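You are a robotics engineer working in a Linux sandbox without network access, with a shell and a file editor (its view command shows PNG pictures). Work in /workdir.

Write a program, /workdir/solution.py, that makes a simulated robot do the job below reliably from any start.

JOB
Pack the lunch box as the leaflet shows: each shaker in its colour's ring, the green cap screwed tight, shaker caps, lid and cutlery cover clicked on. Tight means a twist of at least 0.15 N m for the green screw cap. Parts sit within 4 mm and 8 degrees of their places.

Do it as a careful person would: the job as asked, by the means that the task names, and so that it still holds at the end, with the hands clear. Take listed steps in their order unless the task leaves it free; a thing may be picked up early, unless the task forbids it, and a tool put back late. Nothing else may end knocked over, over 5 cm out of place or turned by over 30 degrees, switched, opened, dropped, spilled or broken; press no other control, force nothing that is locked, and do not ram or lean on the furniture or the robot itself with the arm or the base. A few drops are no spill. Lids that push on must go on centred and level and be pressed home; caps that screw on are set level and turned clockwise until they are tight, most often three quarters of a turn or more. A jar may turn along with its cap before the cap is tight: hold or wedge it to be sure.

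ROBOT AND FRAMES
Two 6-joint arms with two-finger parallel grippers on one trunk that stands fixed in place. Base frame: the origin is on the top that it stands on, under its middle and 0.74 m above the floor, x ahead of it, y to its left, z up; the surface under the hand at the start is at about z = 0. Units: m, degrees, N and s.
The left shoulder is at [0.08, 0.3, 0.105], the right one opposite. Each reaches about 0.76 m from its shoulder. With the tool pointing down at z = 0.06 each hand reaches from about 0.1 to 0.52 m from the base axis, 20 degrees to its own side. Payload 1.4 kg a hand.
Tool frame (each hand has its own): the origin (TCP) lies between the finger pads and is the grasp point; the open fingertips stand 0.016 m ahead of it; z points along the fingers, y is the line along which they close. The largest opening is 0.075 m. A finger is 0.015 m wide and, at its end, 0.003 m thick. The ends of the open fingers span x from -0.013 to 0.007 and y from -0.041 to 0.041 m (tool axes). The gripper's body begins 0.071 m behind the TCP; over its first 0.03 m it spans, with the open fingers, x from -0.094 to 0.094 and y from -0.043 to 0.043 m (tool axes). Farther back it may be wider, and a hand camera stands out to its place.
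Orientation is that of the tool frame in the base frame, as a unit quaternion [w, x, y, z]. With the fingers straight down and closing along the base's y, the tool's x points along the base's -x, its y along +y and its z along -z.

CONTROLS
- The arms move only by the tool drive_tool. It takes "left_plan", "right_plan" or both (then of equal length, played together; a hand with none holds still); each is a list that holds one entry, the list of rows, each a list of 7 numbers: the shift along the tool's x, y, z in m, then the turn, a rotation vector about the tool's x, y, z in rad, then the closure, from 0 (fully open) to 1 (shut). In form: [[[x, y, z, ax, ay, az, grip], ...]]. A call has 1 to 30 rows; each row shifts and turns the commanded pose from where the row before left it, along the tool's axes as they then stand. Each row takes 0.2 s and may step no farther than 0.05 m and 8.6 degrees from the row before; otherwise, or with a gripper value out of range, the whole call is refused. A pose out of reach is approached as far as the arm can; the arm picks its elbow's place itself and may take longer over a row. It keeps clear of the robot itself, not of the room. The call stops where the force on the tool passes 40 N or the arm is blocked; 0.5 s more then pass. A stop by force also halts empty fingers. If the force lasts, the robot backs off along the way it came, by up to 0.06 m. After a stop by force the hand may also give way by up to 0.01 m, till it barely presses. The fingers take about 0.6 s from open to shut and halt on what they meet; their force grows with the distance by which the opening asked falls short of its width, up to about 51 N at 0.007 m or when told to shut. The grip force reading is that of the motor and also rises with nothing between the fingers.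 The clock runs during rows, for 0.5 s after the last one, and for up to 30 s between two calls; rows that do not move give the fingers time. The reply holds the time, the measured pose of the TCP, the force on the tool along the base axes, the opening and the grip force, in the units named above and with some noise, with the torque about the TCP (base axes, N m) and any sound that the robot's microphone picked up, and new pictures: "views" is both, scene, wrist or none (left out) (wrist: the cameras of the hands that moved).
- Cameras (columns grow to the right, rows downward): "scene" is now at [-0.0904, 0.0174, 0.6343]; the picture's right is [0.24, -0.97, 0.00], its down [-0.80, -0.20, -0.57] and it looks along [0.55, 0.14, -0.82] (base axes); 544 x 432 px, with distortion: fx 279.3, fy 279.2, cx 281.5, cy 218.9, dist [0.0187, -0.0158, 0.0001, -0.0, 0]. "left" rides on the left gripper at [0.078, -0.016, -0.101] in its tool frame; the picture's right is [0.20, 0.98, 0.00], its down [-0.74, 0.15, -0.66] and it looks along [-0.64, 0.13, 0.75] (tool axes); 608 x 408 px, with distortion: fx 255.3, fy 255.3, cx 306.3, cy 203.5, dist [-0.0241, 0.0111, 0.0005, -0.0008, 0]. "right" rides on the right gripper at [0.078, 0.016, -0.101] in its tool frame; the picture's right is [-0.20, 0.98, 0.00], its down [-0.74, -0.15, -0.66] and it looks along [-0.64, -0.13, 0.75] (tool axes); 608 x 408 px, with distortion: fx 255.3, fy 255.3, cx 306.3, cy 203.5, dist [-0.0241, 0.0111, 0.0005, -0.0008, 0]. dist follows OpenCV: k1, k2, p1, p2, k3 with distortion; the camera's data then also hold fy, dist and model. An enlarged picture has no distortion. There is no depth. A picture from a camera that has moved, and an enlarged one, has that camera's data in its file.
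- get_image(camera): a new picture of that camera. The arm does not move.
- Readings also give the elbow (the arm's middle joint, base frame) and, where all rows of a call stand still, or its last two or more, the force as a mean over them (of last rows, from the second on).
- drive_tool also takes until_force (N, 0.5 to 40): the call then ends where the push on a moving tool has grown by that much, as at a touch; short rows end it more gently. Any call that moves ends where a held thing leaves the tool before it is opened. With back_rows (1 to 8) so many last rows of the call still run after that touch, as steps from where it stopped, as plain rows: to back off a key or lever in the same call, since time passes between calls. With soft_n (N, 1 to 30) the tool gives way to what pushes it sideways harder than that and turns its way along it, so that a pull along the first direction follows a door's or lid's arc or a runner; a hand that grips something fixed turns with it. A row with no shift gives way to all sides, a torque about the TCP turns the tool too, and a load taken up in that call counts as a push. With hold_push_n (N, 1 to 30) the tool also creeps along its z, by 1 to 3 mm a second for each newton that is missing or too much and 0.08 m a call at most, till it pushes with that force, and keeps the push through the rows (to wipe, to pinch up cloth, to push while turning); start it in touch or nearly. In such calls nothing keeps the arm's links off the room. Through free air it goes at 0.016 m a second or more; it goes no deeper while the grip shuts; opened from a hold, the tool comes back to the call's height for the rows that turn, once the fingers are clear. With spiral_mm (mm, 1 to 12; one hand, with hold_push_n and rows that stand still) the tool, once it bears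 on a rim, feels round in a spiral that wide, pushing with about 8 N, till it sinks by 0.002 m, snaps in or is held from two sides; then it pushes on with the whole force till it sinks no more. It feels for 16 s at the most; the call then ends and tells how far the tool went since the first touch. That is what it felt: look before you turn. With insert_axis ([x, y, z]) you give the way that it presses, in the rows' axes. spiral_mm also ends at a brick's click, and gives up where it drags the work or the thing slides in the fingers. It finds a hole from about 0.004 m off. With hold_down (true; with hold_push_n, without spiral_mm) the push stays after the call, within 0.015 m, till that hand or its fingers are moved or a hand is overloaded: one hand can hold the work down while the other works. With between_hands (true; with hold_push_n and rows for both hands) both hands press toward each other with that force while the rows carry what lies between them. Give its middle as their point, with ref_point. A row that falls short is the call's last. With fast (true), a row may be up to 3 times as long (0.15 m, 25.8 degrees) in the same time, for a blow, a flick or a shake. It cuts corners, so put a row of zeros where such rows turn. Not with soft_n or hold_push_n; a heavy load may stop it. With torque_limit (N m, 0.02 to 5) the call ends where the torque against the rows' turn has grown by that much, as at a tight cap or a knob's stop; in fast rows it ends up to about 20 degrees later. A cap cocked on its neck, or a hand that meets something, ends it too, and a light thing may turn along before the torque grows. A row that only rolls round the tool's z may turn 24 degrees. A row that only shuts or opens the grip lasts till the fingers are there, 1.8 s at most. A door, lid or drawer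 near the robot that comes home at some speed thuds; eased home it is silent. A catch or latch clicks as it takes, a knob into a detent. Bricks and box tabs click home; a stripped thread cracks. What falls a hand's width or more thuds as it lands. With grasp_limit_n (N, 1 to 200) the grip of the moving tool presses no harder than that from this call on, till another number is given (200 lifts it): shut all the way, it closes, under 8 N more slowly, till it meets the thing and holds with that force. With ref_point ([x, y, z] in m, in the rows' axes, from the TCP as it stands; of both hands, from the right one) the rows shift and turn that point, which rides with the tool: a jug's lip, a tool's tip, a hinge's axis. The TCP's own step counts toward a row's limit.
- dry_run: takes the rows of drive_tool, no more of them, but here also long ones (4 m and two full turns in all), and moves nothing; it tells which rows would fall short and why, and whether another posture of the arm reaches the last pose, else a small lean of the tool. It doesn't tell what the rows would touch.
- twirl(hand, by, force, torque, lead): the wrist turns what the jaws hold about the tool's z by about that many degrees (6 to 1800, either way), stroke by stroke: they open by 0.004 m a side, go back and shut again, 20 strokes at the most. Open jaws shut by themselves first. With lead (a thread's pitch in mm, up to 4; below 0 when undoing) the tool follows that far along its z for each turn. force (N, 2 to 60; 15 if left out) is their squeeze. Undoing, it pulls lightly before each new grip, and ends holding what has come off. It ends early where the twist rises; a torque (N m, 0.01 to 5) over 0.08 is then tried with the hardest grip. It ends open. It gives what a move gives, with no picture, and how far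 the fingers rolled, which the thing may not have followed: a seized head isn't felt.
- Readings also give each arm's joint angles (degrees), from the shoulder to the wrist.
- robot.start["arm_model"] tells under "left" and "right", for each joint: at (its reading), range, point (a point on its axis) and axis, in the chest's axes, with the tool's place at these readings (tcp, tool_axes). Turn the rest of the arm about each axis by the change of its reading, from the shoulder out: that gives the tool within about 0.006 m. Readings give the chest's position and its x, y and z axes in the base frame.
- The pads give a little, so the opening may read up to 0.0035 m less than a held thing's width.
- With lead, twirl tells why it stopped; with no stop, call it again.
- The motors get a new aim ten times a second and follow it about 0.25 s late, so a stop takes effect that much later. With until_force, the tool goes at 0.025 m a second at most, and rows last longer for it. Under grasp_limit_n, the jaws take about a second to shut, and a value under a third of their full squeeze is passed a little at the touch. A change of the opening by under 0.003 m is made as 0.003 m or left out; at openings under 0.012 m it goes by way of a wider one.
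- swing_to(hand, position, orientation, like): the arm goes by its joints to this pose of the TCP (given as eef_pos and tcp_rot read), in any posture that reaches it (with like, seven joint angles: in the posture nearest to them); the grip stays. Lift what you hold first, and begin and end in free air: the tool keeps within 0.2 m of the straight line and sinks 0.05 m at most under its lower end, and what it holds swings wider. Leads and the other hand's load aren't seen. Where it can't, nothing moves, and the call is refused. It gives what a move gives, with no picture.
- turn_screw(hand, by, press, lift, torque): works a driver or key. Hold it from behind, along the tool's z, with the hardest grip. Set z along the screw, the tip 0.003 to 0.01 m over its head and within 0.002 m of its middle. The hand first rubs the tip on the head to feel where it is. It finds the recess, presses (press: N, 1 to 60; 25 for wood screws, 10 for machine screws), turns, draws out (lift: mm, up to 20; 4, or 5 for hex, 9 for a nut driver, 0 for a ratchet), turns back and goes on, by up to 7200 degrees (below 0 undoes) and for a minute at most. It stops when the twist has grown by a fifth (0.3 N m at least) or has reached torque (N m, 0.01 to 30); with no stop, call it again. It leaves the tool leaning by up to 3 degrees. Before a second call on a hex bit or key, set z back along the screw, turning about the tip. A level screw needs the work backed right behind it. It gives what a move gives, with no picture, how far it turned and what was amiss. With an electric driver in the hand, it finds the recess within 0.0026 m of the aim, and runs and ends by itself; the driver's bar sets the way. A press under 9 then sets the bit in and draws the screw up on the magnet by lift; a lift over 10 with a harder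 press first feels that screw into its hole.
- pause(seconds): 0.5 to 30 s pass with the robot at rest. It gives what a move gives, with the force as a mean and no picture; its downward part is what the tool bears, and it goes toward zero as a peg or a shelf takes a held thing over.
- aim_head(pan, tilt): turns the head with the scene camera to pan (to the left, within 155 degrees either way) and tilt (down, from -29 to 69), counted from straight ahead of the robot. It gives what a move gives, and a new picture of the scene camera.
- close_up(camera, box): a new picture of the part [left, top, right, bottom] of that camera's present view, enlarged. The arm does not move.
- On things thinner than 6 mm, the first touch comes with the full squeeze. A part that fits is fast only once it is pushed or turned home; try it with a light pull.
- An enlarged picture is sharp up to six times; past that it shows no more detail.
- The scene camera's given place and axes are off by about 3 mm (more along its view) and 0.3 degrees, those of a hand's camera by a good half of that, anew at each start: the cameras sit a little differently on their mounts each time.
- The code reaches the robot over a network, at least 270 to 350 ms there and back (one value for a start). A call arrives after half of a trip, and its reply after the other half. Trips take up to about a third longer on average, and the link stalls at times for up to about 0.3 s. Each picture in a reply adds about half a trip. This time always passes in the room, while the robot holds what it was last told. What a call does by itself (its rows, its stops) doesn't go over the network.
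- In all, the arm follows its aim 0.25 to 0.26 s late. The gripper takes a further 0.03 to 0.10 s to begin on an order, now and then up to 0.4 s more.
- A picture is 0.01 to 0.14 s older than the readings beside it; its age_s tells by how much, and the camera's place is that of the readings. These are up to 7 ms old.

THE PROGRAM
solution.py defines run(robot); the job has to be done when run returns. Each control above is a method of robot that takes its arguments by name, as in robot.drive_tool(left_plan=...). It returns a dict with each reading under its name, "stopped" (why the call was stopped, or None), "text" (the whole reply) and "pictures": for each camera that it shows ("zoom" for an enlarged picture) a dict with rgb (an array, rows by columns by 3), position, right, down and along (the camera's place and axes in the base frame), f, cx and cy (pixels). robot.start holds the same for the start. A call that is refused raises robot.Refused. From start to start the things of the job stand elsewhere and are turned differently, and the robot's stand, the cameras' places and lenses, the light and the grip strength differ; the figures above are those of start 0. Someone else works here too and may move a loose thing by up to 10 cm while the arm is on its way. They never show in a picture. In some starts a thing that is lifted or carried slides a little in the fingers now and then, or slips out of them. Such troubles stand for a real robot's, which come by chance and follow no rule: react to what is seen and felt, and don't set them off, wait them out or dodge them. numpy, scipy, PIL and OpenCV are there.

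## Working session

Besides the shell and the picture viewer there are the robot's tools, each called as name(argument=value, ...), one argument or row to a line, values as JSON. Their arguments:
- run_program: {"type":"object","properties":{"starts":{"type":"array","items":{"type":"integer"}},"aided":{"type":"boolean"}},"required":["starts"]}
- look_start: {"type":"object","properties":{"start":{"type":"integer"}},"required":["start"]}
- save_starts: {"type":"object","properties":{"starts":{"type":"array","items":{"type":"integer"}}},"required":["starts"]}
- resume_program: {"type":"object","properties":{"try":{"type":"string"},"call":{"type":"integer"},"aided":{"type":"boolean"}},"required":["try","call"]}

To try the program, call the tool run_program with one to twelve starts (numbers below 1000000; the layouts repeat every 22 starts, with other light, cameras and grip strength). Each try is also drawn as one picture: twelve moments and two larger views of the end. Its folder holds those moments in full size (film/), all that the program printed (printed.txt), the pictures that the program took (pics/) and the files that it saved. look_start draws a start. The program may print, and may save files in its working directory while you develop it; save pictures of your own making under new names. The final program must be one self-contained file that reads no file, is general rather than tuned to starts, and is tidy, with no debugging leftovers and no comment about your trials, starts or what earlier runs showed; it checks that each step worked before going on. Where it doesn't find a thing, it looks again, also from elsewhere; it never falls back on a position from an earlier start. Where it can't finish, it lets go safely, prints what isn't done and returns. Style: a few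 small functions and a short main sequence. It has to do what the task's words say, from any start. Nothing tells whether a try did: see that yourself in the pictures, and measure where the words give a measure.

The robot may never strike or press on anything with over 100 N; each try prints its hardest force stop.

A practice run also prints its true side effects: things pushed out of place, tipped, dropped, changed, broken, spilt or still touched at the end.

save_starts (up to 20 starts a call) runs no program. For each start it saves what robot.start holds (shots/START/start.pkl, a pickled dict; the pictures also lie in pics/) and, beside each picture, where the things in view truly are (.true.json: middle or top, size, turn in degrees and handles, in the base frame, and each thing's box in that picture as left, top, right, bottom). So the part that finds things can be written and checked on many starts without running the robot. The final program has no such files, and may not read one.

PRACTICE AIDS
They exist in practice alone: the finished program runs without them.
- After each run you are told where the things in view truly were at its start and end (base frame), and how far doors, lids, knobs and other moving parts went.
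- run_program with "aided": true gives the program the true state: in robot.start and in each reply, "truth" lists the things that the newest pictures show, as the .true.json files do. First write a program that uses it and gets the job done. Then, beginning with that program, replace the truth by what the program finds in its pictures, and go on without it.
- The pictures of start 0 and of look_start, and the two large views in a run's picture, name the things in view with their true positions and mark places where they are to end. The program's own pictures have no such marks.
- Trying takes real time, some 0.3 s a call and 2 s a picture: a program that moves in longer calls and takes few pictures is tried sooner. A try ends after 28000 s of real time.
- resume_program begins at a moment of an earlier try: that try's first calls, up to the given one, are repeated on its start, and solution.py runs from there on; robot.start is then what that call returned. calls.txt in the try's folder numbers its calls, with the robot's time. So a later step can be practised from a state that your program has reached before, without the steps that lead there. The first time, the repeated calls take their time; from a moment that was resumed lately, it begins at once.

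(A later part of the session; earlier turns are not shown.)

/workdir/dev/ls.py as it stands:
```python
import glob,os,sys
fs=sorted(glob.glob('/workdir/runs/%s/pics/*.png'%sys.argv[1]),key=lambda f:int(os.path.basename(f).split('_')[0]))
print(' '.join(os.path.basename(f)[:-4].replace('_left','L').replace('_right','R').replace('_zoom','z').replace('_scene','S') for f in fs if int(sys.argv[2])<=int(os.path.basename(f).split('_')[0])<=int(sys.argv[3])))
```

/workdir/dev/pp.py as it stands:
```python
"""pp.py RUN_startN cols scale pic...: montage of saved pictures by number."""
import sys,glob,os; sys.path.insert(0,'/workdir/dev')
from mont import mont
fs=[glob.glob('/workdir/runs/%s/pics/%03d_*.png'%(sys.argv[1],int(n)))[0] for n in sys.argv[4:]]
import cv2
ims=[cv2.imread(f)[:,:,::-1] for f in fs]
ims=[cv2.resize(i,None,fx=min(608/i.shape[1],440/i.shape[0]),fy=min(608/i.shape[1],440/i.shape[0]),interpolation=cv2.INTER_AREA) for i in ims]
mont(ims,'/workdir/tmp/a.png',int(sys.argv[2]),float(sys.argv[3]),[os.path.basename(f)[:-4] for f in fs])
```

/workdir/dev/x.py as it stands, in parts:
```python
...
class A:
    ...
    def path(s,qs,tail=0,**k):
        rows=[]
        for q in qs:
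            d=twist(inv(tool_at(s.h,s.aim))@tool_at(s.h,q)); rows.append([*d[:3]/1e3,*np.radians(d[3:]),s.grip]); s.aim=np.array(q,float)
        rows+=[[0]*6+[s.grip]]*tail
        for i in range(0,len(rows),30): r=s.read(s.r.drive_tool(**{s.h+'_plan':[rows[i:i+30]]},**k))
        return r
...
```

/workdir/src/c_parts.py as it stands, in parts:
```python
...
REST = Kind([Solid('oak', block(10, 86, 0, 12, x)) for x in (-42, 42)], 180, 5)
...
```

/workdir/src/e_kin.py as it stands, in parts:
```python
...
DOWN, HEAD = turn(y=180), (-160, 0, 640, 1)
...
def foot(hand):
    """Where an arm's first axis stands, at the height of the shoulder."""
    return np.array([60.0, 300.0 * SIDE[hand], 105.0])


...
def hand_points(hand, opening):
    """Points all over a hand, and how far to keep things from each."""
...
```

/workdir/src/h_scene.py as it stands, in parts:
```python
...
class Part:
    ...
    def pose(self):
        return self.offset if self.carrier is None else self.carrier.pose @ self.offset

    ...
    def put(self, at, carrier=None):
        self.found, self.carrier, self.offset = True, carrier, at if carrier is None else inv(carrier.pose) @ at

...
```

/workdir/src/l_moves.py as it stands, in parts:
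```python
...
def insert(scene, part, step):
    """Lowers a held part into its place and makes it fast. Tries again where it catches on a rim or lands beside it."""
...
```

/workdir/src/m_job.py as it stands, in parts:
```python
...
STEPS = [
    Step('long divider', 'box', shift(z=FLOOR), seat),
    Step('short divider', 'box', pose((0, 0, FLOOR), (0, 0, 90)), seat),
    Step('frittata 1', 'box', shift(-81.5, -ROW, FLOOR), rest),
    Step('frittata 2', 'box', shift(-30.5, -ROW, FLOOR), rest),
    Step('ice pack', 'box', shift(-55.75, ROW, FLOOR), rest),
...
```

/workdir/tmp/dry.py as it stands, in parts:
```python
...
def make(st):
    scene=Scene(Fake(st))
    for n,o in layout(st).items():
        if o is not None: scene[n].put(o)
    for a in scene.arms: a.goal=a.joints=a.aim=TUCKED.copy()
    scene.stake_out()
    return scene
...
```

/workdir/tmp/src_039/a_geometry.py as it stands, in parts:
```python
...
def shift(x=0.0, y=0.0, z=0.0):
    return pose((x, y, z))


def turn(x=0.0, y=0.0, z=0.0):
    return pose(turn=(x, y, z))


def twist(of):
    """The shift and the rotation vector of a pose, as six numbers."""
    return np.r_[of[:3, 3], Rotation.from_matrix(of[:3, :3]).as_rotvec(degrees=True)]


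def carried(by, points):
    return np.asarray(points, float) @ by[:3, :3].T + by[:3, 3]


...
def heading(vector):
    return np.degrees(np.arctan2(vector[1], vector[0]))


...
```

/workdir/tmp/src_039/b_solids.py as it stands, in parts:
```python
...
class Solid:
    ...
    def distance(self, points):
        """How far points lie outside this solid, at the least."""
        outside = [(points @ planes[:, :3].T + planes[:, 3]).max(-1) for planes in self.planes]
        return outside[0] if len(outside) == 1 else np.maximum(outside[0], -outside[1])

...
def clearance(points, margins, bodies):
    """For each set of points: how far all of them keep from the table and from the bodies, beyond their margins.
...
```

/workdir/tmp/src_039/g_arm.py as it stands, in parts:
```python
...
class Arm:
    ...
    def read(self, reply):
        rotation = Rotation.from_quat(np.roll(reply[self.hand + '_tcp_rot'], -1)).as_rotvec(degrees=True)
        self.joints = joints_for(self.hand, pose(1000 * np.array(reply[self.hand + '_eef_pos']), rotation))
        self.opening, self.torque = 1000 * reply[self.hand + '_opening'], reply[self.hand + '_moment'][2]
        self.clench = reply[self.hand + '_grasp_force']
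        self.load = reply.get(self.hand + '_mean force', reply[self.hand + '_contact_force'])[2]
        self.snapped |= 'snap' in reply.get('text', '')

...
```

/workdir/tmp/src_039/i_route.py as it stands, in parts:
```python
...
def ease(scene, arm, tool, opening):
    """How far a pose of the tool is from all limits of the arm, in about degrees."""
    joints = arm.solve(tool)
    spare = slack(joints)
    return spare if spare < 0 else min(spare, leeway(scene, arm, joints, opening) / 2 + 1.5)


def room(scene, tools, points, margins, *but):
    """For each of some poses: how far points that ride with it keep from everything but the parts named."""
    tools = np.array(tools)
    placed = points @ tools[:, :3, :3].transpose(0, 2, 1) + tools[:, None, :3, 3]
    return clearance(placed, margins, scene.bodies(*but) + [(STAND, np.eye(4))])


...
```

View /workdir/tmp/a.png

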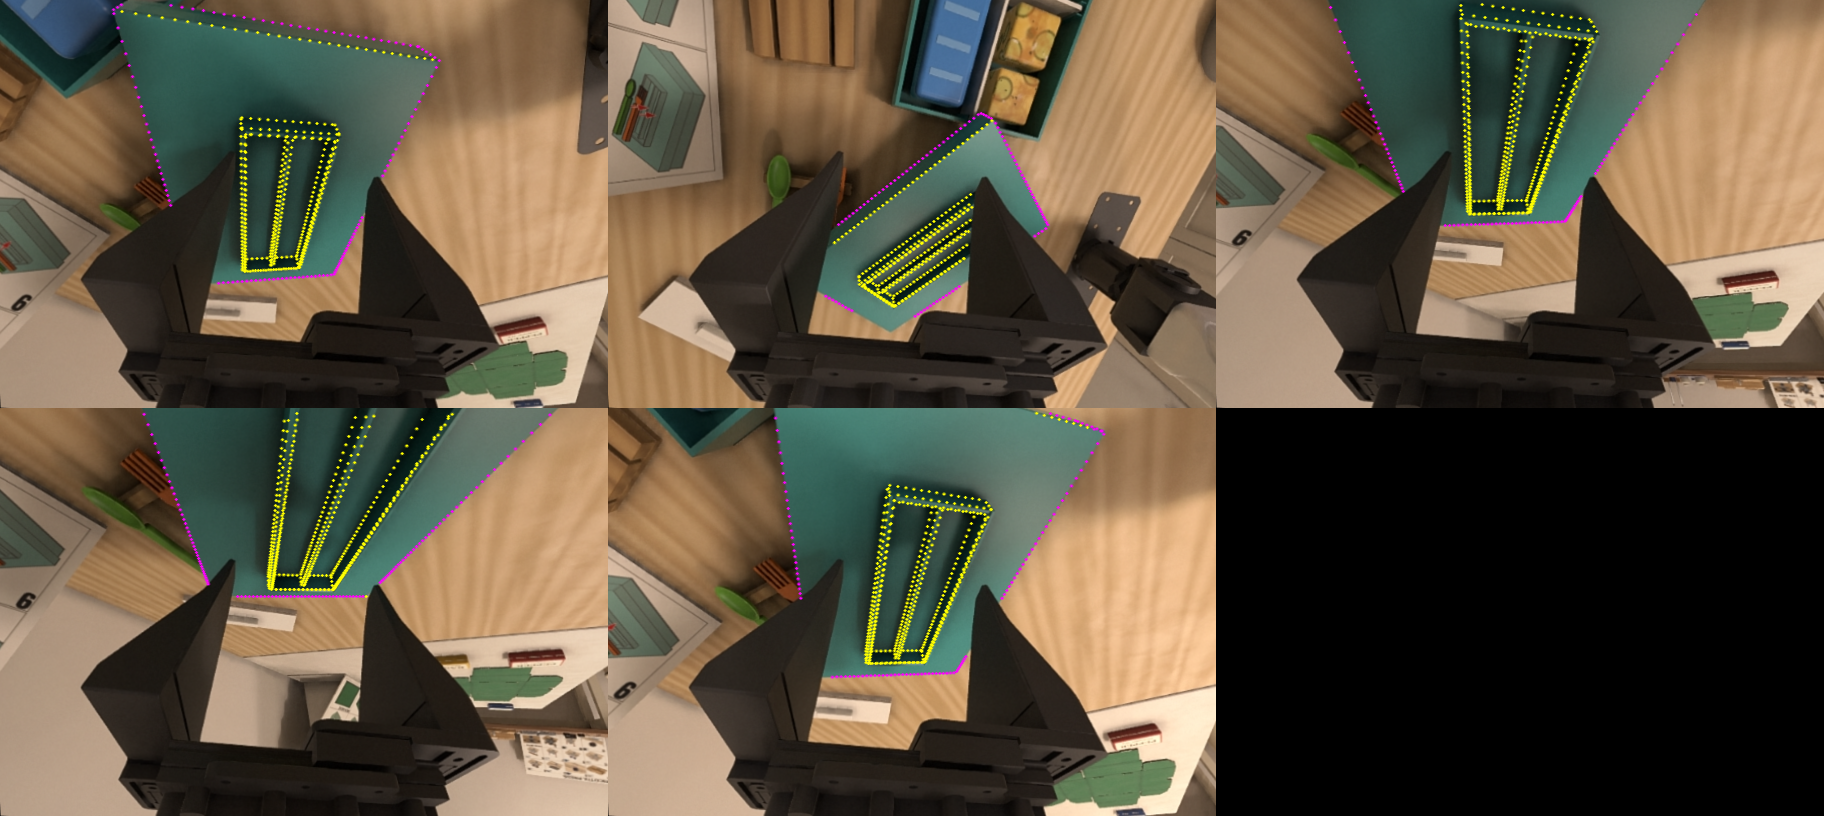

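```bash
cd /workdir; cat > tmp/drops.py <<'EOF'
import glob,re,os,collections
tot=0; C=collections.Counter()
for d in sorted(glob.glob('runs/0[2-5]*_start*')):
    if not os.path.exists(d+'/log.txt'): continue
    L=open(d+'/log.txt').read().split('\n'); step=None; ev=[]; steps=set()
    for l in L:
        m=re.match(r'--- (.*) # (\d+)',l)
        if m: step=m[1]; steps.add(step)
        if l.startswith('Trouble') and ('left the tool' in l or 'slipped out' in l): ev.append(step)
    if len(steps)>=15 or ev: tot+=1
    if ev:
        end=[l for l in L if l.startswith(('Not done','The lunch box is'))]
        print(d[5:],ev,end[-1][:60] if end else '?'); C.update(set(ev))
print(tot,C)
EOF
python3 tmp/drops.py; grep -l "left the tool\|slipped" runs/049_*/printed.txt runs/051_*/printed.txt
```

```text
027_start101 ['ice pack'] The lunch box is packed.
028_start70 ['frittata 2'] The lunch box is packed.
028_start71 ['lid'] The lunch box is packed.
028_start76 ['frittata 1'] The lunch box is packed.
031_start100 ['frittata 2'] The lunch box is packed.
033_start112 ['ice pack', 'pot'] Not done: pot, black cap, white cap, green cap, lid, spoon, 
033_start114 ['long divider'] Not done: long divider, short divider, frittata 1, frittata 
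033_start123 ['lid', 'cover'] The lunch box is packed.
033_start129 ['lid'] The lunch box is packed.
034_start112 ['pot'] The lunch box is packed.
035_start146 ['frittata 1'] The lunch box is packed.
035_start149 ['frittata 2'] Not done: frittata 2, ice pack, tomato 1, tomato 2, tomato 3
038_start168 ['long divider'] The lunch box is packed.
038_start170 ['lid'] The lunch box is packed.
038_start171 ['frittata 2'] The lunch box is packed.
038_start180 ['cover'] The lunch box is packed.
039_start186 ['lid', 'lid'] The lunch box is packed.
039_start190 ['pot'] The lunch box is packed.
039_start192 ['lid'] The lunch box is packed.
043_start203 ['lid'] The lunch box is packed.
044_start213 ['cover'] The lunch box is packed.
044_start220 ['ice pack', 'cover'] The lunch box is packed.
046_start226 ['salt shaker'] The lunch box is packed.
046_start42 ['cover'] The lunch box is packed.
046_start43 ['ice pack'] The lunch box is packed.
046_start65 ['long divider'] Not done: long divider, short divider, frittata 1, frittata 
048_start254 ['pot'] Not done: spoon, cover
145 Counter({'lid': 7, 'cover': 5, 'ice pack': 4, 'frittata 2': 4, 'pot': 4, 'long divider': 3, 'frittata 1': 2, 'salt shaker': 1})
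runs/051_start313/printed.txt
runs/051_start318/printed.txt
runs/051_start319/printed.txt
runs/051_start324/printed.txt
runs/051_start328/printed.txt
```

```bash
cd /workdir; for r in 028_start71 033_start123 033_start129 038_start170 039_start186 039_start192 043_start203 038_start180 044_start213 044_start220 046_start42 033_start114 038_start168 046_start65; do echo "== $r"; grep -v "^#\|settle\|blur\|clasp" runs/$r/log.txt | grep -B2 -A5 "^Trouble.*\(left the tool\|slipped out\)" | cut -c1-130; done | head -190
```

```text
== 028_start71
  grasp lid [ 0.4  0.1  1.2 -0.4  0.   0. ] opening 55.6 55.5 45.4

Trouble: the left arm was stopped: stopped in row 6 (left hand): the held thing left the tool; the commanded pose is now the measu
--- lid # 625
  rings 0.38 0.11
  locate box 0.85 610 [ 0.4 -1.7  0.8  0.1  0.3  0.2]
  verify frittata 1 0.92 91 [ 0.5 -1.5  0.8 -0.2  0.6  0.9] [ 0.5 -1.5]
  verify frittata 2 0.86 80 [-0.8 -0.2  1.2 -0.2 -0.8  1.2] [0.8 0.2]
== 033_start123
  grasp lid [ 0.1 -0.5  0.5  0.3  0.1 -0.1] opening 55.6 55.5 51.2

Trouble: the left arm was stopped: stopped in row 8 (left hand): the held thing left the tool; the commanded pose is now the measu
--- lid # 684
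  wide box 0.69 0.88 [-0.9  3.3 -7.3  0.  -0.3  0.1]
  locate box 0.88 538 [-0.9  3.3 -7.3  0.  -0.3  0.1]
  verify frittata 1 0.81 83 [-0.8  2.2  1.1 -0.4  1.5 -1.1] [ 0.8 -2.2]
  verify frittata 2 0.79 73 [-1.2  3.8  1.7 -0.3  0.9 -0.5] [ 1.2 -3.8]
--
  grasp cover [ 0.3  0.2 -0.  -0.2 -0.2 -0.1] opening 11.1 12 51.4

Trouble: the left arm was stopped: stopped in row 6 (left hand): the held thing left the tool; the commanded pose is now the measu
--- cover # 994
  wide lid 0.69 0.8 [-0.6  4.  -7.3 -0.1 -0.4  0.4]
  locate lid 0.69 965 [-0.5 -1.7 -1.1 -0.4 -0.3  0.6]
  verify spoon 0.95 153 [ 0.3 -1.1  0.6  1.1 -3.4 -3.3] [ 0.3 -1.1]
  verify fork 0.99 124 [ 0.9 -0.1 -0.8 -1.8 -2.7 -3.9] [ 0.9 -0.1]
== 033_start129
  grasp lid [-0.3  0.4  0.5 -0.2  0.  -0.1] opening 55.5 55.5 52.8

Trouble: the left arm was stopped: stopped in row 9 (left hand): the held thing left the tool; the commanded pose is now the measu
--- lid # 699
  locate box 0.84 668 [-1.3 -0.7  0.2  0.4 -0.2  0.2]
  verify frittata 1 0.88 94 [ 1.7 -1.2  1.4  1.1 -1.  -0.5] [ 1.7 -1.2]
  verify frittata 2 0.6 100 [ 0.1 -1.9  0.9  1.5 -0.9 -0.1] [ 0.1 -1.9]
  verify ice pack 0.98 135 [ 0.4 -0.6  0.8  0.9 -0.2 -0.2] [ 0.4 -0.6]
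== 038_start170
  side view 2.25 [  18. -211.   15.   -0.   -0.  -40.]

Trouble: the left arm was stopped: stopped in row 15 (left hand): the held thing left the tool; the commanded pose is now the meas
--- lid # 670
  locate box 0.93 543 [ 2.6 -0.5  0.6  0.5  0.1 -0.1]
  verify frittata 1 0.94 68 [ 0.4 -0.6  0.9 -0.4 -0.7  0. ] [-0.4  0.6]
  verify frittata 2 0.91 60 [-1.2  0.4  0.3 -1.   0.3 -0.3] [ 1.2 -0.4]
  verify ice pack 0.99 90 [-1.2  0.2  1.1 -0.9  0.4 -0.5] [ 1.2 -0.2]
== 039_start186
  grasp lid [ 0.4  0.6  0.2 -0.1  0.1 -0.1] opening 55.5 55.5 51.8

Trouble: the left arm was stopped: stopped in row 6 (left hand): the held thing left the tool; the commanded pose is now the measu
--- lid # 720
  locate box 0.86 675 [ 0.4 -0.8 -1.   0.2  0.   0.1]
  verify frittata 1 0.94 78 [-2.3  0.6  0.   0.  -0.3 -0.4] [ 2.3 -0.6]
  verify frittata 2 0.88 103 [ 0.3  0.1  0.2  0.3 -1.8 -0.6] [0.3 0.1]
  verify ice pack 0.86 131 [-0.2 -0.8 -0.   0.2  0.3  0. ] [-0.2 -0.8]
--
  side view 2.01 [-50. 153.  15.   0.   0.  40.]

Trouble: the left arm was stopped: stopped in row 7 (left hand): the held thing left the tool; the commanded pose is now the measu
--- lid # 798
  locate box 0.86 673 [ 0.7 -0.9 -1.1  0.2  0.   0.1]
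  verify frittata 1 0.92 78 [-2.5  0.6  0.1 -0.1 -0.1 -0.5] [ 2.5 -0.6]
  verify frittata 2 0.87 103 [ 0.3  0.1  0.2  0.3 -1.7 -0.6] [0.3 0.1]
  verify ice pack 0.86 131 [-0.2 -0.8 -0.   0.2  0.4  0. ] [-0.2 -0.8]
== 039_start192
  side view 2.23 [  18. -211.   15.    0.   -0.  -40.]

Trouble: the left arm was stopped: stopped in row 10 (left hand): the held thing left the tool; the commanded pose is now the meas
--- lid # 672
  locate box 0.87 557 [ 0.9 -0.  -0.5  0.5 -0.1 -0.2]
  verify frittata 1 0.96 66 [-2.6 -1.3  0.  -0.7 -0.3 -0.3] [2.6 1.3]
  verify frittata 2 0.91 59 [-2.4 -1.4  0.  -0.8 -0.5  0.2] [2.4 1.4]
  verify ice pack 0.97 90 [ 0.2 -1.1  0.  -1.   0.2 -0.1] [-0.2  1.1]
== 043_start203
  grasp lid [ 1.2  0.5 -0.3 -0.3  0.2 -0. ] opening 55.5 55.5 45.3

Trouble: the left arm was stopped: stopped in row 6 (left hand): the held thing left the tool; the commanded pose is now the measu
--- lid # 768
  locate box 0.91 635 [ 3.3  0.1 -0.2  0.1  0.2  0.4]
  verify frittata 1 0.99 90 [-1.2 -0.3  0.   0.5  0.5  0.3] [-1.2 -0.3]
  verify frittata 2 0.88 79 [-0.3 -1.2  0.1 -0.9 -0.8  0.5] [0.3 1.2]
  verify ice pack 0.72 130 [-0.  -0.9  0.  -0.9 -0.6 -0.2] [0.  0.9]
== 038_start180
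  in hand cover 0.97 230 [-0.4 -0.3  1.  -0.3 -0.1  0.1]

Trouble: the left arm was stopped: stopped in row 4 (left hand): the held thing left the tool; the commanded pose is now the measu
--- cover # 805
  locate lid 0.81 1056 [ 4.1  2.9 -0.7 -0.1 -0.   0. ]
  verify spoon 0.91 179 [ 0.6 -1.  -0.   1.9  2.4  1.6] [ 0.6 -1. ]
  verify fork 0.99 119 [ 2.3 -0.3 -0.  -1.   3.7  2.3] [ 2.3 -0.3]
plan cover 0.1 ('right', 0.0) None 0.0 0.0
== 044_start213
  grasp cover [-0.2 -0.  -0.8 -0.   0.1 -0.1] opening 48.9 50 44.7

Trouble: the left arm was stopped: stopped in row 6 (left hand): the held thing left the tool; the commanded pose is now the measu
--- cover # 855
  locate lid 0.89 1108 [-2.2 -2.   1.3  0.3  0.1 -0.1]
  verify spoon 0.98 201 [-0.3 -0.5  0.2  1.9 -0.  -0.3] [-0.3 -0.5]
  verify fork 1.0 120 [-0.6 -0.7 -0.  -0.8  0.8 -0.4] [-0.6 -0.7]
plan cover 0.0 ('left', 0.0) None 0.0 0.0
== 044_start220
  grasp ice pack [ 0.  -0.9 -0.2  0.1  0.1 -0.1] opening 45.8 46 25.7

Trouble: the left arm was stopped: stopped in row 6 (left hand): the held thing left the tool; the commanded pose is now the measu
--- ice pack # 307
plan ice pack 3.7 ('left', 0.0) None 0.0 3.7
  locate ice pack 1.0 174 [ 3.5 -0.6  3.4 -1.8 -1.7 -0.2]
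  locate ice pack 1.0 400 [-0.3  0.4  0.9  0.4  0.5  0.2]
  grasp ice pack [ 0.5  0.9  1.1  0.   0.3 -0.5] opening 45.8 46 25.4
--
  in hand cover 0.94 485 [ 0.4  0.  -1.4  0.1 -0.5 -0. ]

Trouble: the left arm was stopped: stopped in row 7 (left hand): the held thing left the tool; the commanded pose is now the measu
--- cover # 930
  locate lid 0.85 1069 [ 2.9 -1.8  0.3 -0.1  0.1 -0.1]
  verify spoon 0.72 216 [-1.2  1.4  0.1  0.8  0.3 -0.3] [-1.2  1.4]
  verify fork 0.96 189 [-0.5  0.4  0.1 -0.3  1.2  0.3] [-0.5  0.4]
plan cover 0.0 ('left', 0.0) None 0.0 0.0
== 046_start42
  grasp cover [-0.5  0.8  1.7  0.  -0.2  0.3] opening 10.9 12 40.9

Trouble: the left arm was stopped: stopped in row 5 (left hand): the held thing left the tool; the commanded pose is now the measu
--- cover # 1011
  locate lid 0.74 1100 [ 6.2  0.9  2.  -0.3  0.4  0.5]
  verify spoon 0.98 121 [-1.9  2.6  0.  -0.1  0.6 -2.8] [-1.9  2.6]
  verify fork 0.98 106 [ 0.9  2.5  0.  -0.1  0.8 -1.6] [0.9 2.5]
plan cover 4.9 ('left', 24.0) None 4.7 0.0
== 033_start114
  along long divider 0.99 245 -0.32 1.46 [-0.2  0.8  0.2 -0.3 -0.1 -0.2]

Trouble: the right arm was stopped: stopped in row 7 (right hand): the held thing left the tool; the commanded pose is now the mea
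--- long divider # 101
plan long divider 2.0 ('right', 12.0) None 1.8 0.1
  side view 0.79 [-78.  37.  15.   0.   0. -80.]
  locate long divider 0.97 369 [ 2.   2.1  5.9 -0.5  0.4  0.5]
  grasp long divider [ 0.1  0.9 -0.1 -0.1  0.1 -0. ] opening 2.2 3 56.6
== 038_start168
  along long divider 0.15 244 0.39 0.46 [ 0.4  1.6 -0.2  0.3  0.1  0.5]

Trouble: the left arm was stopped: stopped in row 9 (left hand): the held thing left the tool; the commanded pose is now the measu
--- long divider # 273
plan long divider 0.2 ('left', 0.0) None 0.0 0.2
  locate long divider 0.96 364 [ 4.6  2.4  0.1 -0.4 -1.  -0.3]
  grasp long divider [ 0.1  0.3 -0.7 -0.1  0.  -0.3] opening 2.2 3 53.2
  along long divider 0.97 251 0.55 0.99 [ 0.6  1.2 -0.4 -0.  -0.   0.1]
== 046_start65
  along long divider 0.68 119 31.93 -0.29 [31.9  0.4  0.   0.2  0.   0.3] [np.float64(0.53), np.float64(0.6), np.float64(0.43), np

Trouble: the left arm was stopped: stopped in row 6 (left hand): the held thing left the tool; the commanded pose is now the measu
--- long divider # 566
  comb left [318. 374. 140.] 47 [False]
  comb left [268. 477. 110.] 41 [False]
  comb left [548. 624. 162.] 39 [False]
  comb left [426. -60. 129.] 39 [False]
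```

```bash
cd /workdir; cat src/e_kin.py; python3 tmp/dry.py 16 20 | cut -c1-900; cat runs/051_start324/printed.txt; python3 dev/ls.py 051_start324 850 1400
```

```text
# ---------------------------------------------------------------- kinematics

SIDE = {'left': 1, 'right': -1}
LOWEST = np.array([-148, -88, 20, -88, 2, -118])
HIGHEST = np.array([173, 118, 175, 88, 178, 118])
DOWN, HEAD = turn(y=180), (-160, 0, 640, 1)
UPPER_ARM, FOREARM, WRIST_DROP, TOOL = 264.0, (245.0, 60.0), 74.0, (44.0, 0.0, 166.3)


def foot(hand):
    """Where an arm's first axis stands, at the height of the shoulder."""
    return np.array([60.0, 300.0 * SIDE[hand], 105.0])


def links(hand, joints):
    """The poses of shoulder, elbow, wrist, hand and tool."""
    side = SIDE[hand]
    shoulder = pose(foot(hand), (0, 0, -side * joints[0])) @ pose((20, 0, 0), (0, joints[1], 0))
    elbow = shoulder @ pose((0, 0, UPPER_ARM), (0, joints[2] - 90, 0))
    wrist = elbow @ pose((FOREARM[0], 0, FOREARM[1]), (0, joints[3] - 90, 0))
    palm = wrist @ pose((0, 0, -WRIST_DROP), (side * (joints[4] - 90), 0, 0)) @ turn(z=side * joints[5]) @ DOWN
    return shoulder, elbow, wrist, palm, palm @ pose(TOOL)


def tool_at(hand, joints):
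    return links(hand, joints)[-1]


def joints_for(hand, tool):
    """The joint angles for a tool pose; beyond the arm's length the elbow comes out below its range."""
    side = SIDE[hand]
    palm = carried(tool, np.negative(TOOL)) - foot(hand)
    yaw = heading(palm)
    axes = turn(z=-yaw) @ tool @ DOWN
    pitch, sway, roll = heading(axes[2::-2, 2]), -np.degrees(np.arcsin(axes[1, 2])), heading(axes[1, 1::-1])
    out = norm(palm[:2]) - 20 + WRIST_DROP * np.sin(np.radians(pitch))
    up = palm[2] + WRIST_DROP * np.cos(np.radians(pitch))
    upper, fore, span = UPPER_ARM, norm(FOREARM), np.hypot(out, up)
    splay = np.arccos(np.clip((upper ** 2 + span ** 2 - fore ** 2) / (2 * upper * span), -1, 1))
    shoulder = np.degrees(np.arctan2(out, up) - splay)
    elbow = np.degrees(np.arccos(np.clip((span ** 2 - upper ** 2 - fore ** 2) / (2 * upper * fore), -1, 1))) + heading(FOREARM)
    elbow -= max(span - upper - fore, 0)
    return np.array([-side * yaw, shoulder, elbow, pitch + 180 - shoulder - elbow, 90 + side * sway, side * roll])


def burden(joints):
    """The torque of the arm's own weight at each joint, in N m."""
    upper, fore, pitch = np.radians(np.cumsum(joints[1:4]) - (0, 90, 180))
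    wrist = -1.6 * np.sin(pitch)
    elbow = wrist + 4.9 * np.cos(fore) + 1.45 * np.sin(fore)
    return np.array([0, elbow + 8.1 * np.sin(upper), elbow, wrist, 0.63 * np.cos(np.radians(joints[4])) * np.cos(pitch), 0])


# What the robot's own guard keeps the left arm from: rods, each with its two ends and how much thinner it is than a foot.
RODS = np.array([*(rod for y in (-300, 300) for rod in ((60, y, 0, 60, y, 119, 0), (60, y - 68, 38, 60, y + 68, 38, 14))),
                 (19, 0, 40, -163, 0, 480, 33), (4, 0, 30, 4, 0, 31, 10), (60, -300, 105, 48, -254, 360, 10)])


def crowding(joints, opening):
    """How much room either arm has in a posture, before the guard keeps it from the stand or from the other arm."""
    _, _, wrist, _, tool = links('left', joints)
    balls = [(x, side * y, z) for x, y, z in ((-4, opening / 2, 5), (1, opening / 2 + 18, -60), (-69, 45, -65)) for side in (-1, 1)]
    ways = np.r_[carried(tool, [*balls, (90, -21, -103)]), carried(wrist, [(22, 10, -26)])][:, None] - RODS[:, :3]
    rods = RODS[:, 3:6] - RODS[:, :3]
    ways -= rods * np.clip((ways * rods).sum(2) / (rods * rods).sum(1), 0, 1)[..., None]
    return ((norm(ways, axis=2) + RODS[:, 6]).min(1) - (79, 79, 80, 80, 93, 93, 79, 133)).min()


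def finger(side):
    """A finger's cross-sections from tip to root, its inner face at y = 0."""
    return [block(7 - back, thick, z, z, (7 + back) / 2, side * thick / 2)[::2]
            for z, back, thick in ((16, -5, 2.5), (-16, -37, 7.5), (-54, -75, 24), (-72, -96, 24))]


FINGERS = {side: [Solid('robot', np.vstack(finger(side)[:2])), Solid('robot', np.vstack(finger(side)[1:]))] for side in (-1, 1)}
FINGERTIPS = [Solid('black', [(x, side * (37.7 + y), z) for z, back, thick in ((15.5, -3, 2), (13, -6.6, 3), (-16, -30, 7.5))
                              for x in (6.3, back) for y in (0, thick)]) for side in (-1, 1)]
PAD = np.array([(x, 0, z) for z in np.arange(15.5, -12, -1) for x in np.arange(6, max(z - 19, -13), -1)])
PALM = [Solid('robot', block(106, 92, -95, -70, -43)), Solid('robot', drum(30, -200, -95, -44))]
LIMBS = [[Solid('robot', block(80, 80, -40, 304))], [Solid('robot', block(325, 76, -38, 98, 122))],
         [Solid('robot', block(130, 80, -105, 35, 30))]]
STAND = [*(Solid('robot', points) for y in (-300, 300) for points in (drum(42, 0, 140, 60, y), block(72, 202, 0, 6, 60, y))),
         Solid('robot', drum(55, 0, 20)), Solid('robot', np.r_[drum(28, 0, 1), drum(28, 480, 481, -125)])]


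def hand_bodies(tool, opening):
    return [(PALM, tool)] + [(FINGERS[side], tool @ shift(y=side * opening / 2)) for side in (-1, 1)]


def hand_points(hand, opening):
    """Points all over a hand, and how far to keep things from each."""
    points = []
    for z in (16, 11, 5, -1, -8, -16, -28, -40, -54):
        back, thick = z - 21, np.interp(z, (-54, -16, 16), (24, 7.5, 2.5))
        for x in np.linspace(7, back, 2 + int((7 - back) / (6.5 if z > -20 else 14))):
            points += [(x, side * (opening / 2 + thick), z, max(-z / 12, 0)) for side in (-1, 1)]
    points += [(x, y * max(40, opening / 2 + 20), -72, 12) for x in (-90, -44, 3) for y in (-1, 0, 1)]
    points = np.array([*points, (89, -16 * SIDE[hand], -116, 26), (40, -8 * SIDE[hand], -122, 14), (-44, 0, -130, 38),
                       (-44, 0, -185, 45), (-44, 0, -240, 50)])
    return points[:, :3], points[:, 3]
16 [199. 521. -90.] 17s 512 calls | longD 2 l12.0 | shortD 5 l24.0 | F1 4 l12.0 | F2 4 l0.0 | ice pack 4 l0.0 | T1 1 l0.0 | T2 5 l12.13 | T3 1 l0.0 | pepper 2 l0.0 | salt 0 l0.0 | pot 3 l12.0 | black cap 0 l0.0 | white cap 0 l0.0 | green cap 2 l0.0 | lid 3 l24.0 | spoon 29 l24.0* | spoon 18 l0.0 | fork 22 l12.0 !!draw -2.625659948583583 [-57.  68.  29.  36.  93. -87.] [391. 899.  55.] [-53. -96.] | cover 10 l45.0
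20 [ 251.  580. -161.] 25s 603 calls | longD 2 l12.0 | shortD 6 l24.0 | F1 13 l35.0 | F2 4 l0.0 | ice pack 4 l0.0 | T1 1 l0.0 | T2 7 l11.87 | T3 1 l0.0 | pepper 1 l0.0 | salt 15 l-24.0* | salt 0 l0.0 | pot 2 l12.0 | black cap 0 l0.0 | white cap 1 l0.0 | green cap 8 l24.0 !!draw -0.454905584361073 [-81.  25.  86.  43.  90.   0.] [132. 739.  75.] [-83. -72.] | lid 1 l0.0 | spoon 35 l35.0* | spoon 18 l0.0 | fork 32 l35.0* | fork 18 l0.0 !!draw -1.6921704486169817 [-61.  57.  51.  26.  87.  87.] [430. 849.  55.] [-89. -65.] !!draw -2.59573111641796 [-66.  50.  51.  52.  88.  86.] [338. 806.  59.] [-103.  -40.] | cover 17 l45.0* | cover 0 l0.0
Trouble: the left arm was stopped: out of reach
Trouble: the cover has slipped in the fingers
Trouble: the left hand cannot get there with the cover
The lunch box is packed.
859L 864L 869S 870z 877L 886L 888L 890L 893L 905L 906L 928L 929L 933L 949S 950z 957L 959L 965S 966z 973L 982L 984L 986L 988L 999L 1000L
```

```bash
cd /workdir; ls runs/051_start324/film | head -20; python3 dev/pp.py 051_start324 3 1 877 886 888 890 893 905
```

```text
00_0s.png
01_65s.png
02_154s.png
03_277s.png
04_404s.png
05_562s.png
06_771s.png
07_1058s.png
08_1376s.png
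09_1622s.png
10_1847s.png
11_1998s.png
```

View /workdir/tmp/a.png

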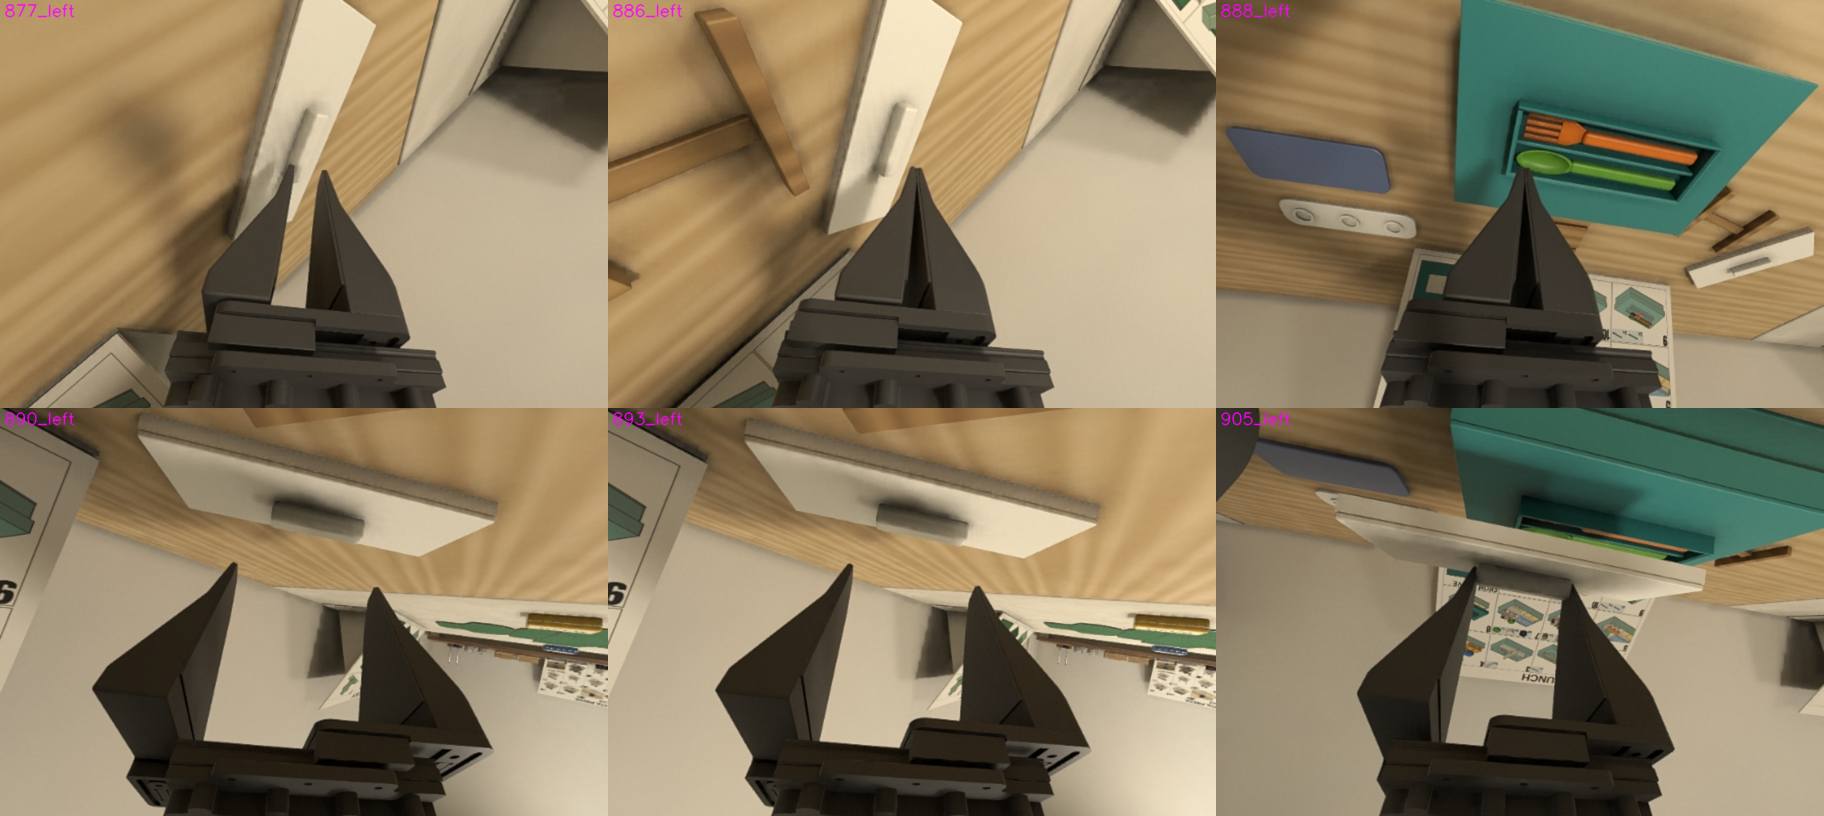

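```bash
cd /workdir; cat > tmp/dr.py <<'EOF'
import sys; sys.path.insert(0,'/workdir/tmp'); sys.argv=sys.argv[:]
from dry import *
for st in (16,20):
    scene=make(st); part=scene['cover']
    for s in STEPS[:-1]: scene[s.part].put(scene[s.base].pose@s.offset,scene[s.base])
    print(st,'cover',twist(part.pose)[[0,1,5]].round(),'rest',twist(scene['rest'].pose)[[0,1,5]].round())
    arm=scene.arms[0]
    top, sole, options = np.maximum(part.kind.solids[0].points.max(0) - (14, 12, 0), 0), part.kind.hem * (1, 1, 0), []
    spots = carried(part.pose, [top * (i, j, 1) for i, j in product((-1, 0, 1), repeat=2) if i or j])
    for spot in sorted(spots, key=lambda each: norm(each - foot(arm.hand)))[:4]:
        outward = heading(spot - foot(arm.hand))
        for tilt, roll, veer, far in product((25, 35, 45, 52, 58), (0, 90, -90), (0, 20, -20, 40, -40), (110, 75, 45)):
            tool = pose(spot, (0, 0, outward)) @ turn(y=-tilt) @ DOWN @ pose((0, 0, -16), (0, 0, roll))
            pull = turn(z=outward + veer) @ shift(x=-far) @ turn(z=-outward - veer)
            tools = [shift(z=35) @ tool, shift(z=-4) @ tool, pull @ tool]
            if min(ease(scene, arm, each, 0) for each in tools) > 2:
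                g1=room(scene, tools, *hand_points(arm.hand, 0), part).min()
                hp=hand_points(arm.hand,0); T=np.array([shift(*pull[:3,3]*s)@tools[1] for s in np.linspace(0,1,6)])
                g3=clearance(hp[0]@T[:,:3,:3].transpose(0,2,1)+T[:,None,:3,3]+(0,0,200),hp[1],[(REST.solids,shift(z=200)@scene['rest'].pose)]).min()
                g2=room(scene, [pull @ part.pose @ shift(z=3)], sole, np.full(len(sole), 2), part)[0]
                g4=min(s.distance(carried(inv(scene['rest'].pose)@pull@part.pose@shift(z=3),sole)).min() for s in REST.solids)
                gap=min(g1,g2)
                lever = abs(np.cross(pull[:3, 3], spot - part.pose[:3, 3])[2]) / far
                cost = tilt / 10 + abs(veer) / 20 - far / 15 + lever / 20 + 2 * max(8 - gap, 0)
                end=pull@part.pose
                options.append((cost,*carried(inv(part.pose),spot)[:2],tilt,roll,veer,far,lever,g1,g3,g2,g4))
    print(np.array(sorted(options))[:14].round(1))
EOF
python3 tmp/dr.py
```

```text
16 cover [410. 924. -41.] rest [ 290.  734. -105.]
[[ -2.6   0.  -19.3  45.  -90.    0.  110.    4.2  11.2  12.7   9.   19.9]
 [ -2.6   0.  -19.3  45.   90.    0.  110.    4.2  11.2   9.    9.   19.9]
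 [ -1.9   0.  -19.3  52.  -90.    0.  110.    4.2  10.8   3.7   9.   19.9]
 [ -1.9   0.  -19.3  52.   90.    0.  110.    4.2   9.5   3.7   9.   19.9]
 [ -1.7   0.  -19.3  45.  -90.  -20.  110.    2.5  11.2  14.9   9.   14.9]
 [ -1.7   0.  -19.3  45.   90.  -20.  110.    2.5  11.2  12.8   9.   14.9]
 [ -1.    0.  -19.3  52.  -90.  -20.  110.    2.5  11.    3.7   9.   14.9]
 [ -1.    0.  -19.3  52.   90.  -20.  110.    2.5  10.3   3.7   9.   14.9]
 [ -0.4   0.  -19.3  45.  -90.  -40.  110.    8.9  11.2  14.9   9.   41.4]
 [ -0.4   0.  -19.3  45.   90.  -40.  110.    8.9  11.2  14.9   9.   41.4]
 [ -0.3   0.  -19.3  45.  -90.    0.   75.    4.2  11.2  14.9   9.   42.7]
 [ -0.3   0.  -19.3  45.   90.    0.   75.    4.2  11.2  14.9   9.   42.7]
 [  0.2  64.5 -19.3  45.  -90.    0.  110.   61.6   8.3   5.7   9.   16.5]
 [  0.6   0.  -19.3  45.  -90.  -20.   75.    2.5  11.2  14.9   9.   44. ]]
20 cover [492. 896.  17.] rest [450. 690. -98.]
[[ -1.7 -64.5 -19.3  45.  -90.  -20.  110.    2.8  11.2  20.    9.   44.8]
 [ -1.  -64.5 -19.3  52.  -90.  -20.  110.    2.8  11.   20.    9.   44.8]
 [ -0.8 -64.5  -0.   45.  -90.  -40.  110.    0.4  11.2  20.    9.   71. ]
 [ -0.8 -64.5  -0.   45.   90.  -40.  110.    0.4  11.2  14.9   9.   71. ]
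 [ -0.7 -64.5  -0.   45.   90.    0.  110.   41.7   8.1  12.8   9.   18.3]
 [ -0.7 -64.5  -0.   45.  -90.  -20.  110.   22.4  11.2  20.    9.   43.1]
 [ -0.2 -64.5  -0.   45.   90.  -20.  110.   22.4   7.7  14.9   9.   43.1]
 [ -0.1 -64.5  -0.   52.  -90.  -40.  110.    0.4  11.   20.    9.   71. ]
 [ -0.  -64.5  -0.   52.  -90.  -20.  110.   22.4  11.   20.    9.   43.1]
 [  0.2 -64.5 -19.3  45.  -90.  -40.  110.   20.4  11.2  20.    9.   73.2]
 [  0.2 -64.5 -19.3  45.   90.  -40.  110.   20.4   9.7  14.9   9.   73.2]
 [  0.6 -64.5 -19.3  45.  -90.  -20.   75.    2.8  11.2  20.    9.   52.4]
 [  0.6 -64.5 -19.3  45.   90.  -20.   75.    2.8  11.2  14.9   9.   52.4]
 [  0.7 -64.5  19.3  52.  -90.    0.  110.   57.2  11.   20.    9.   17.4]]
```

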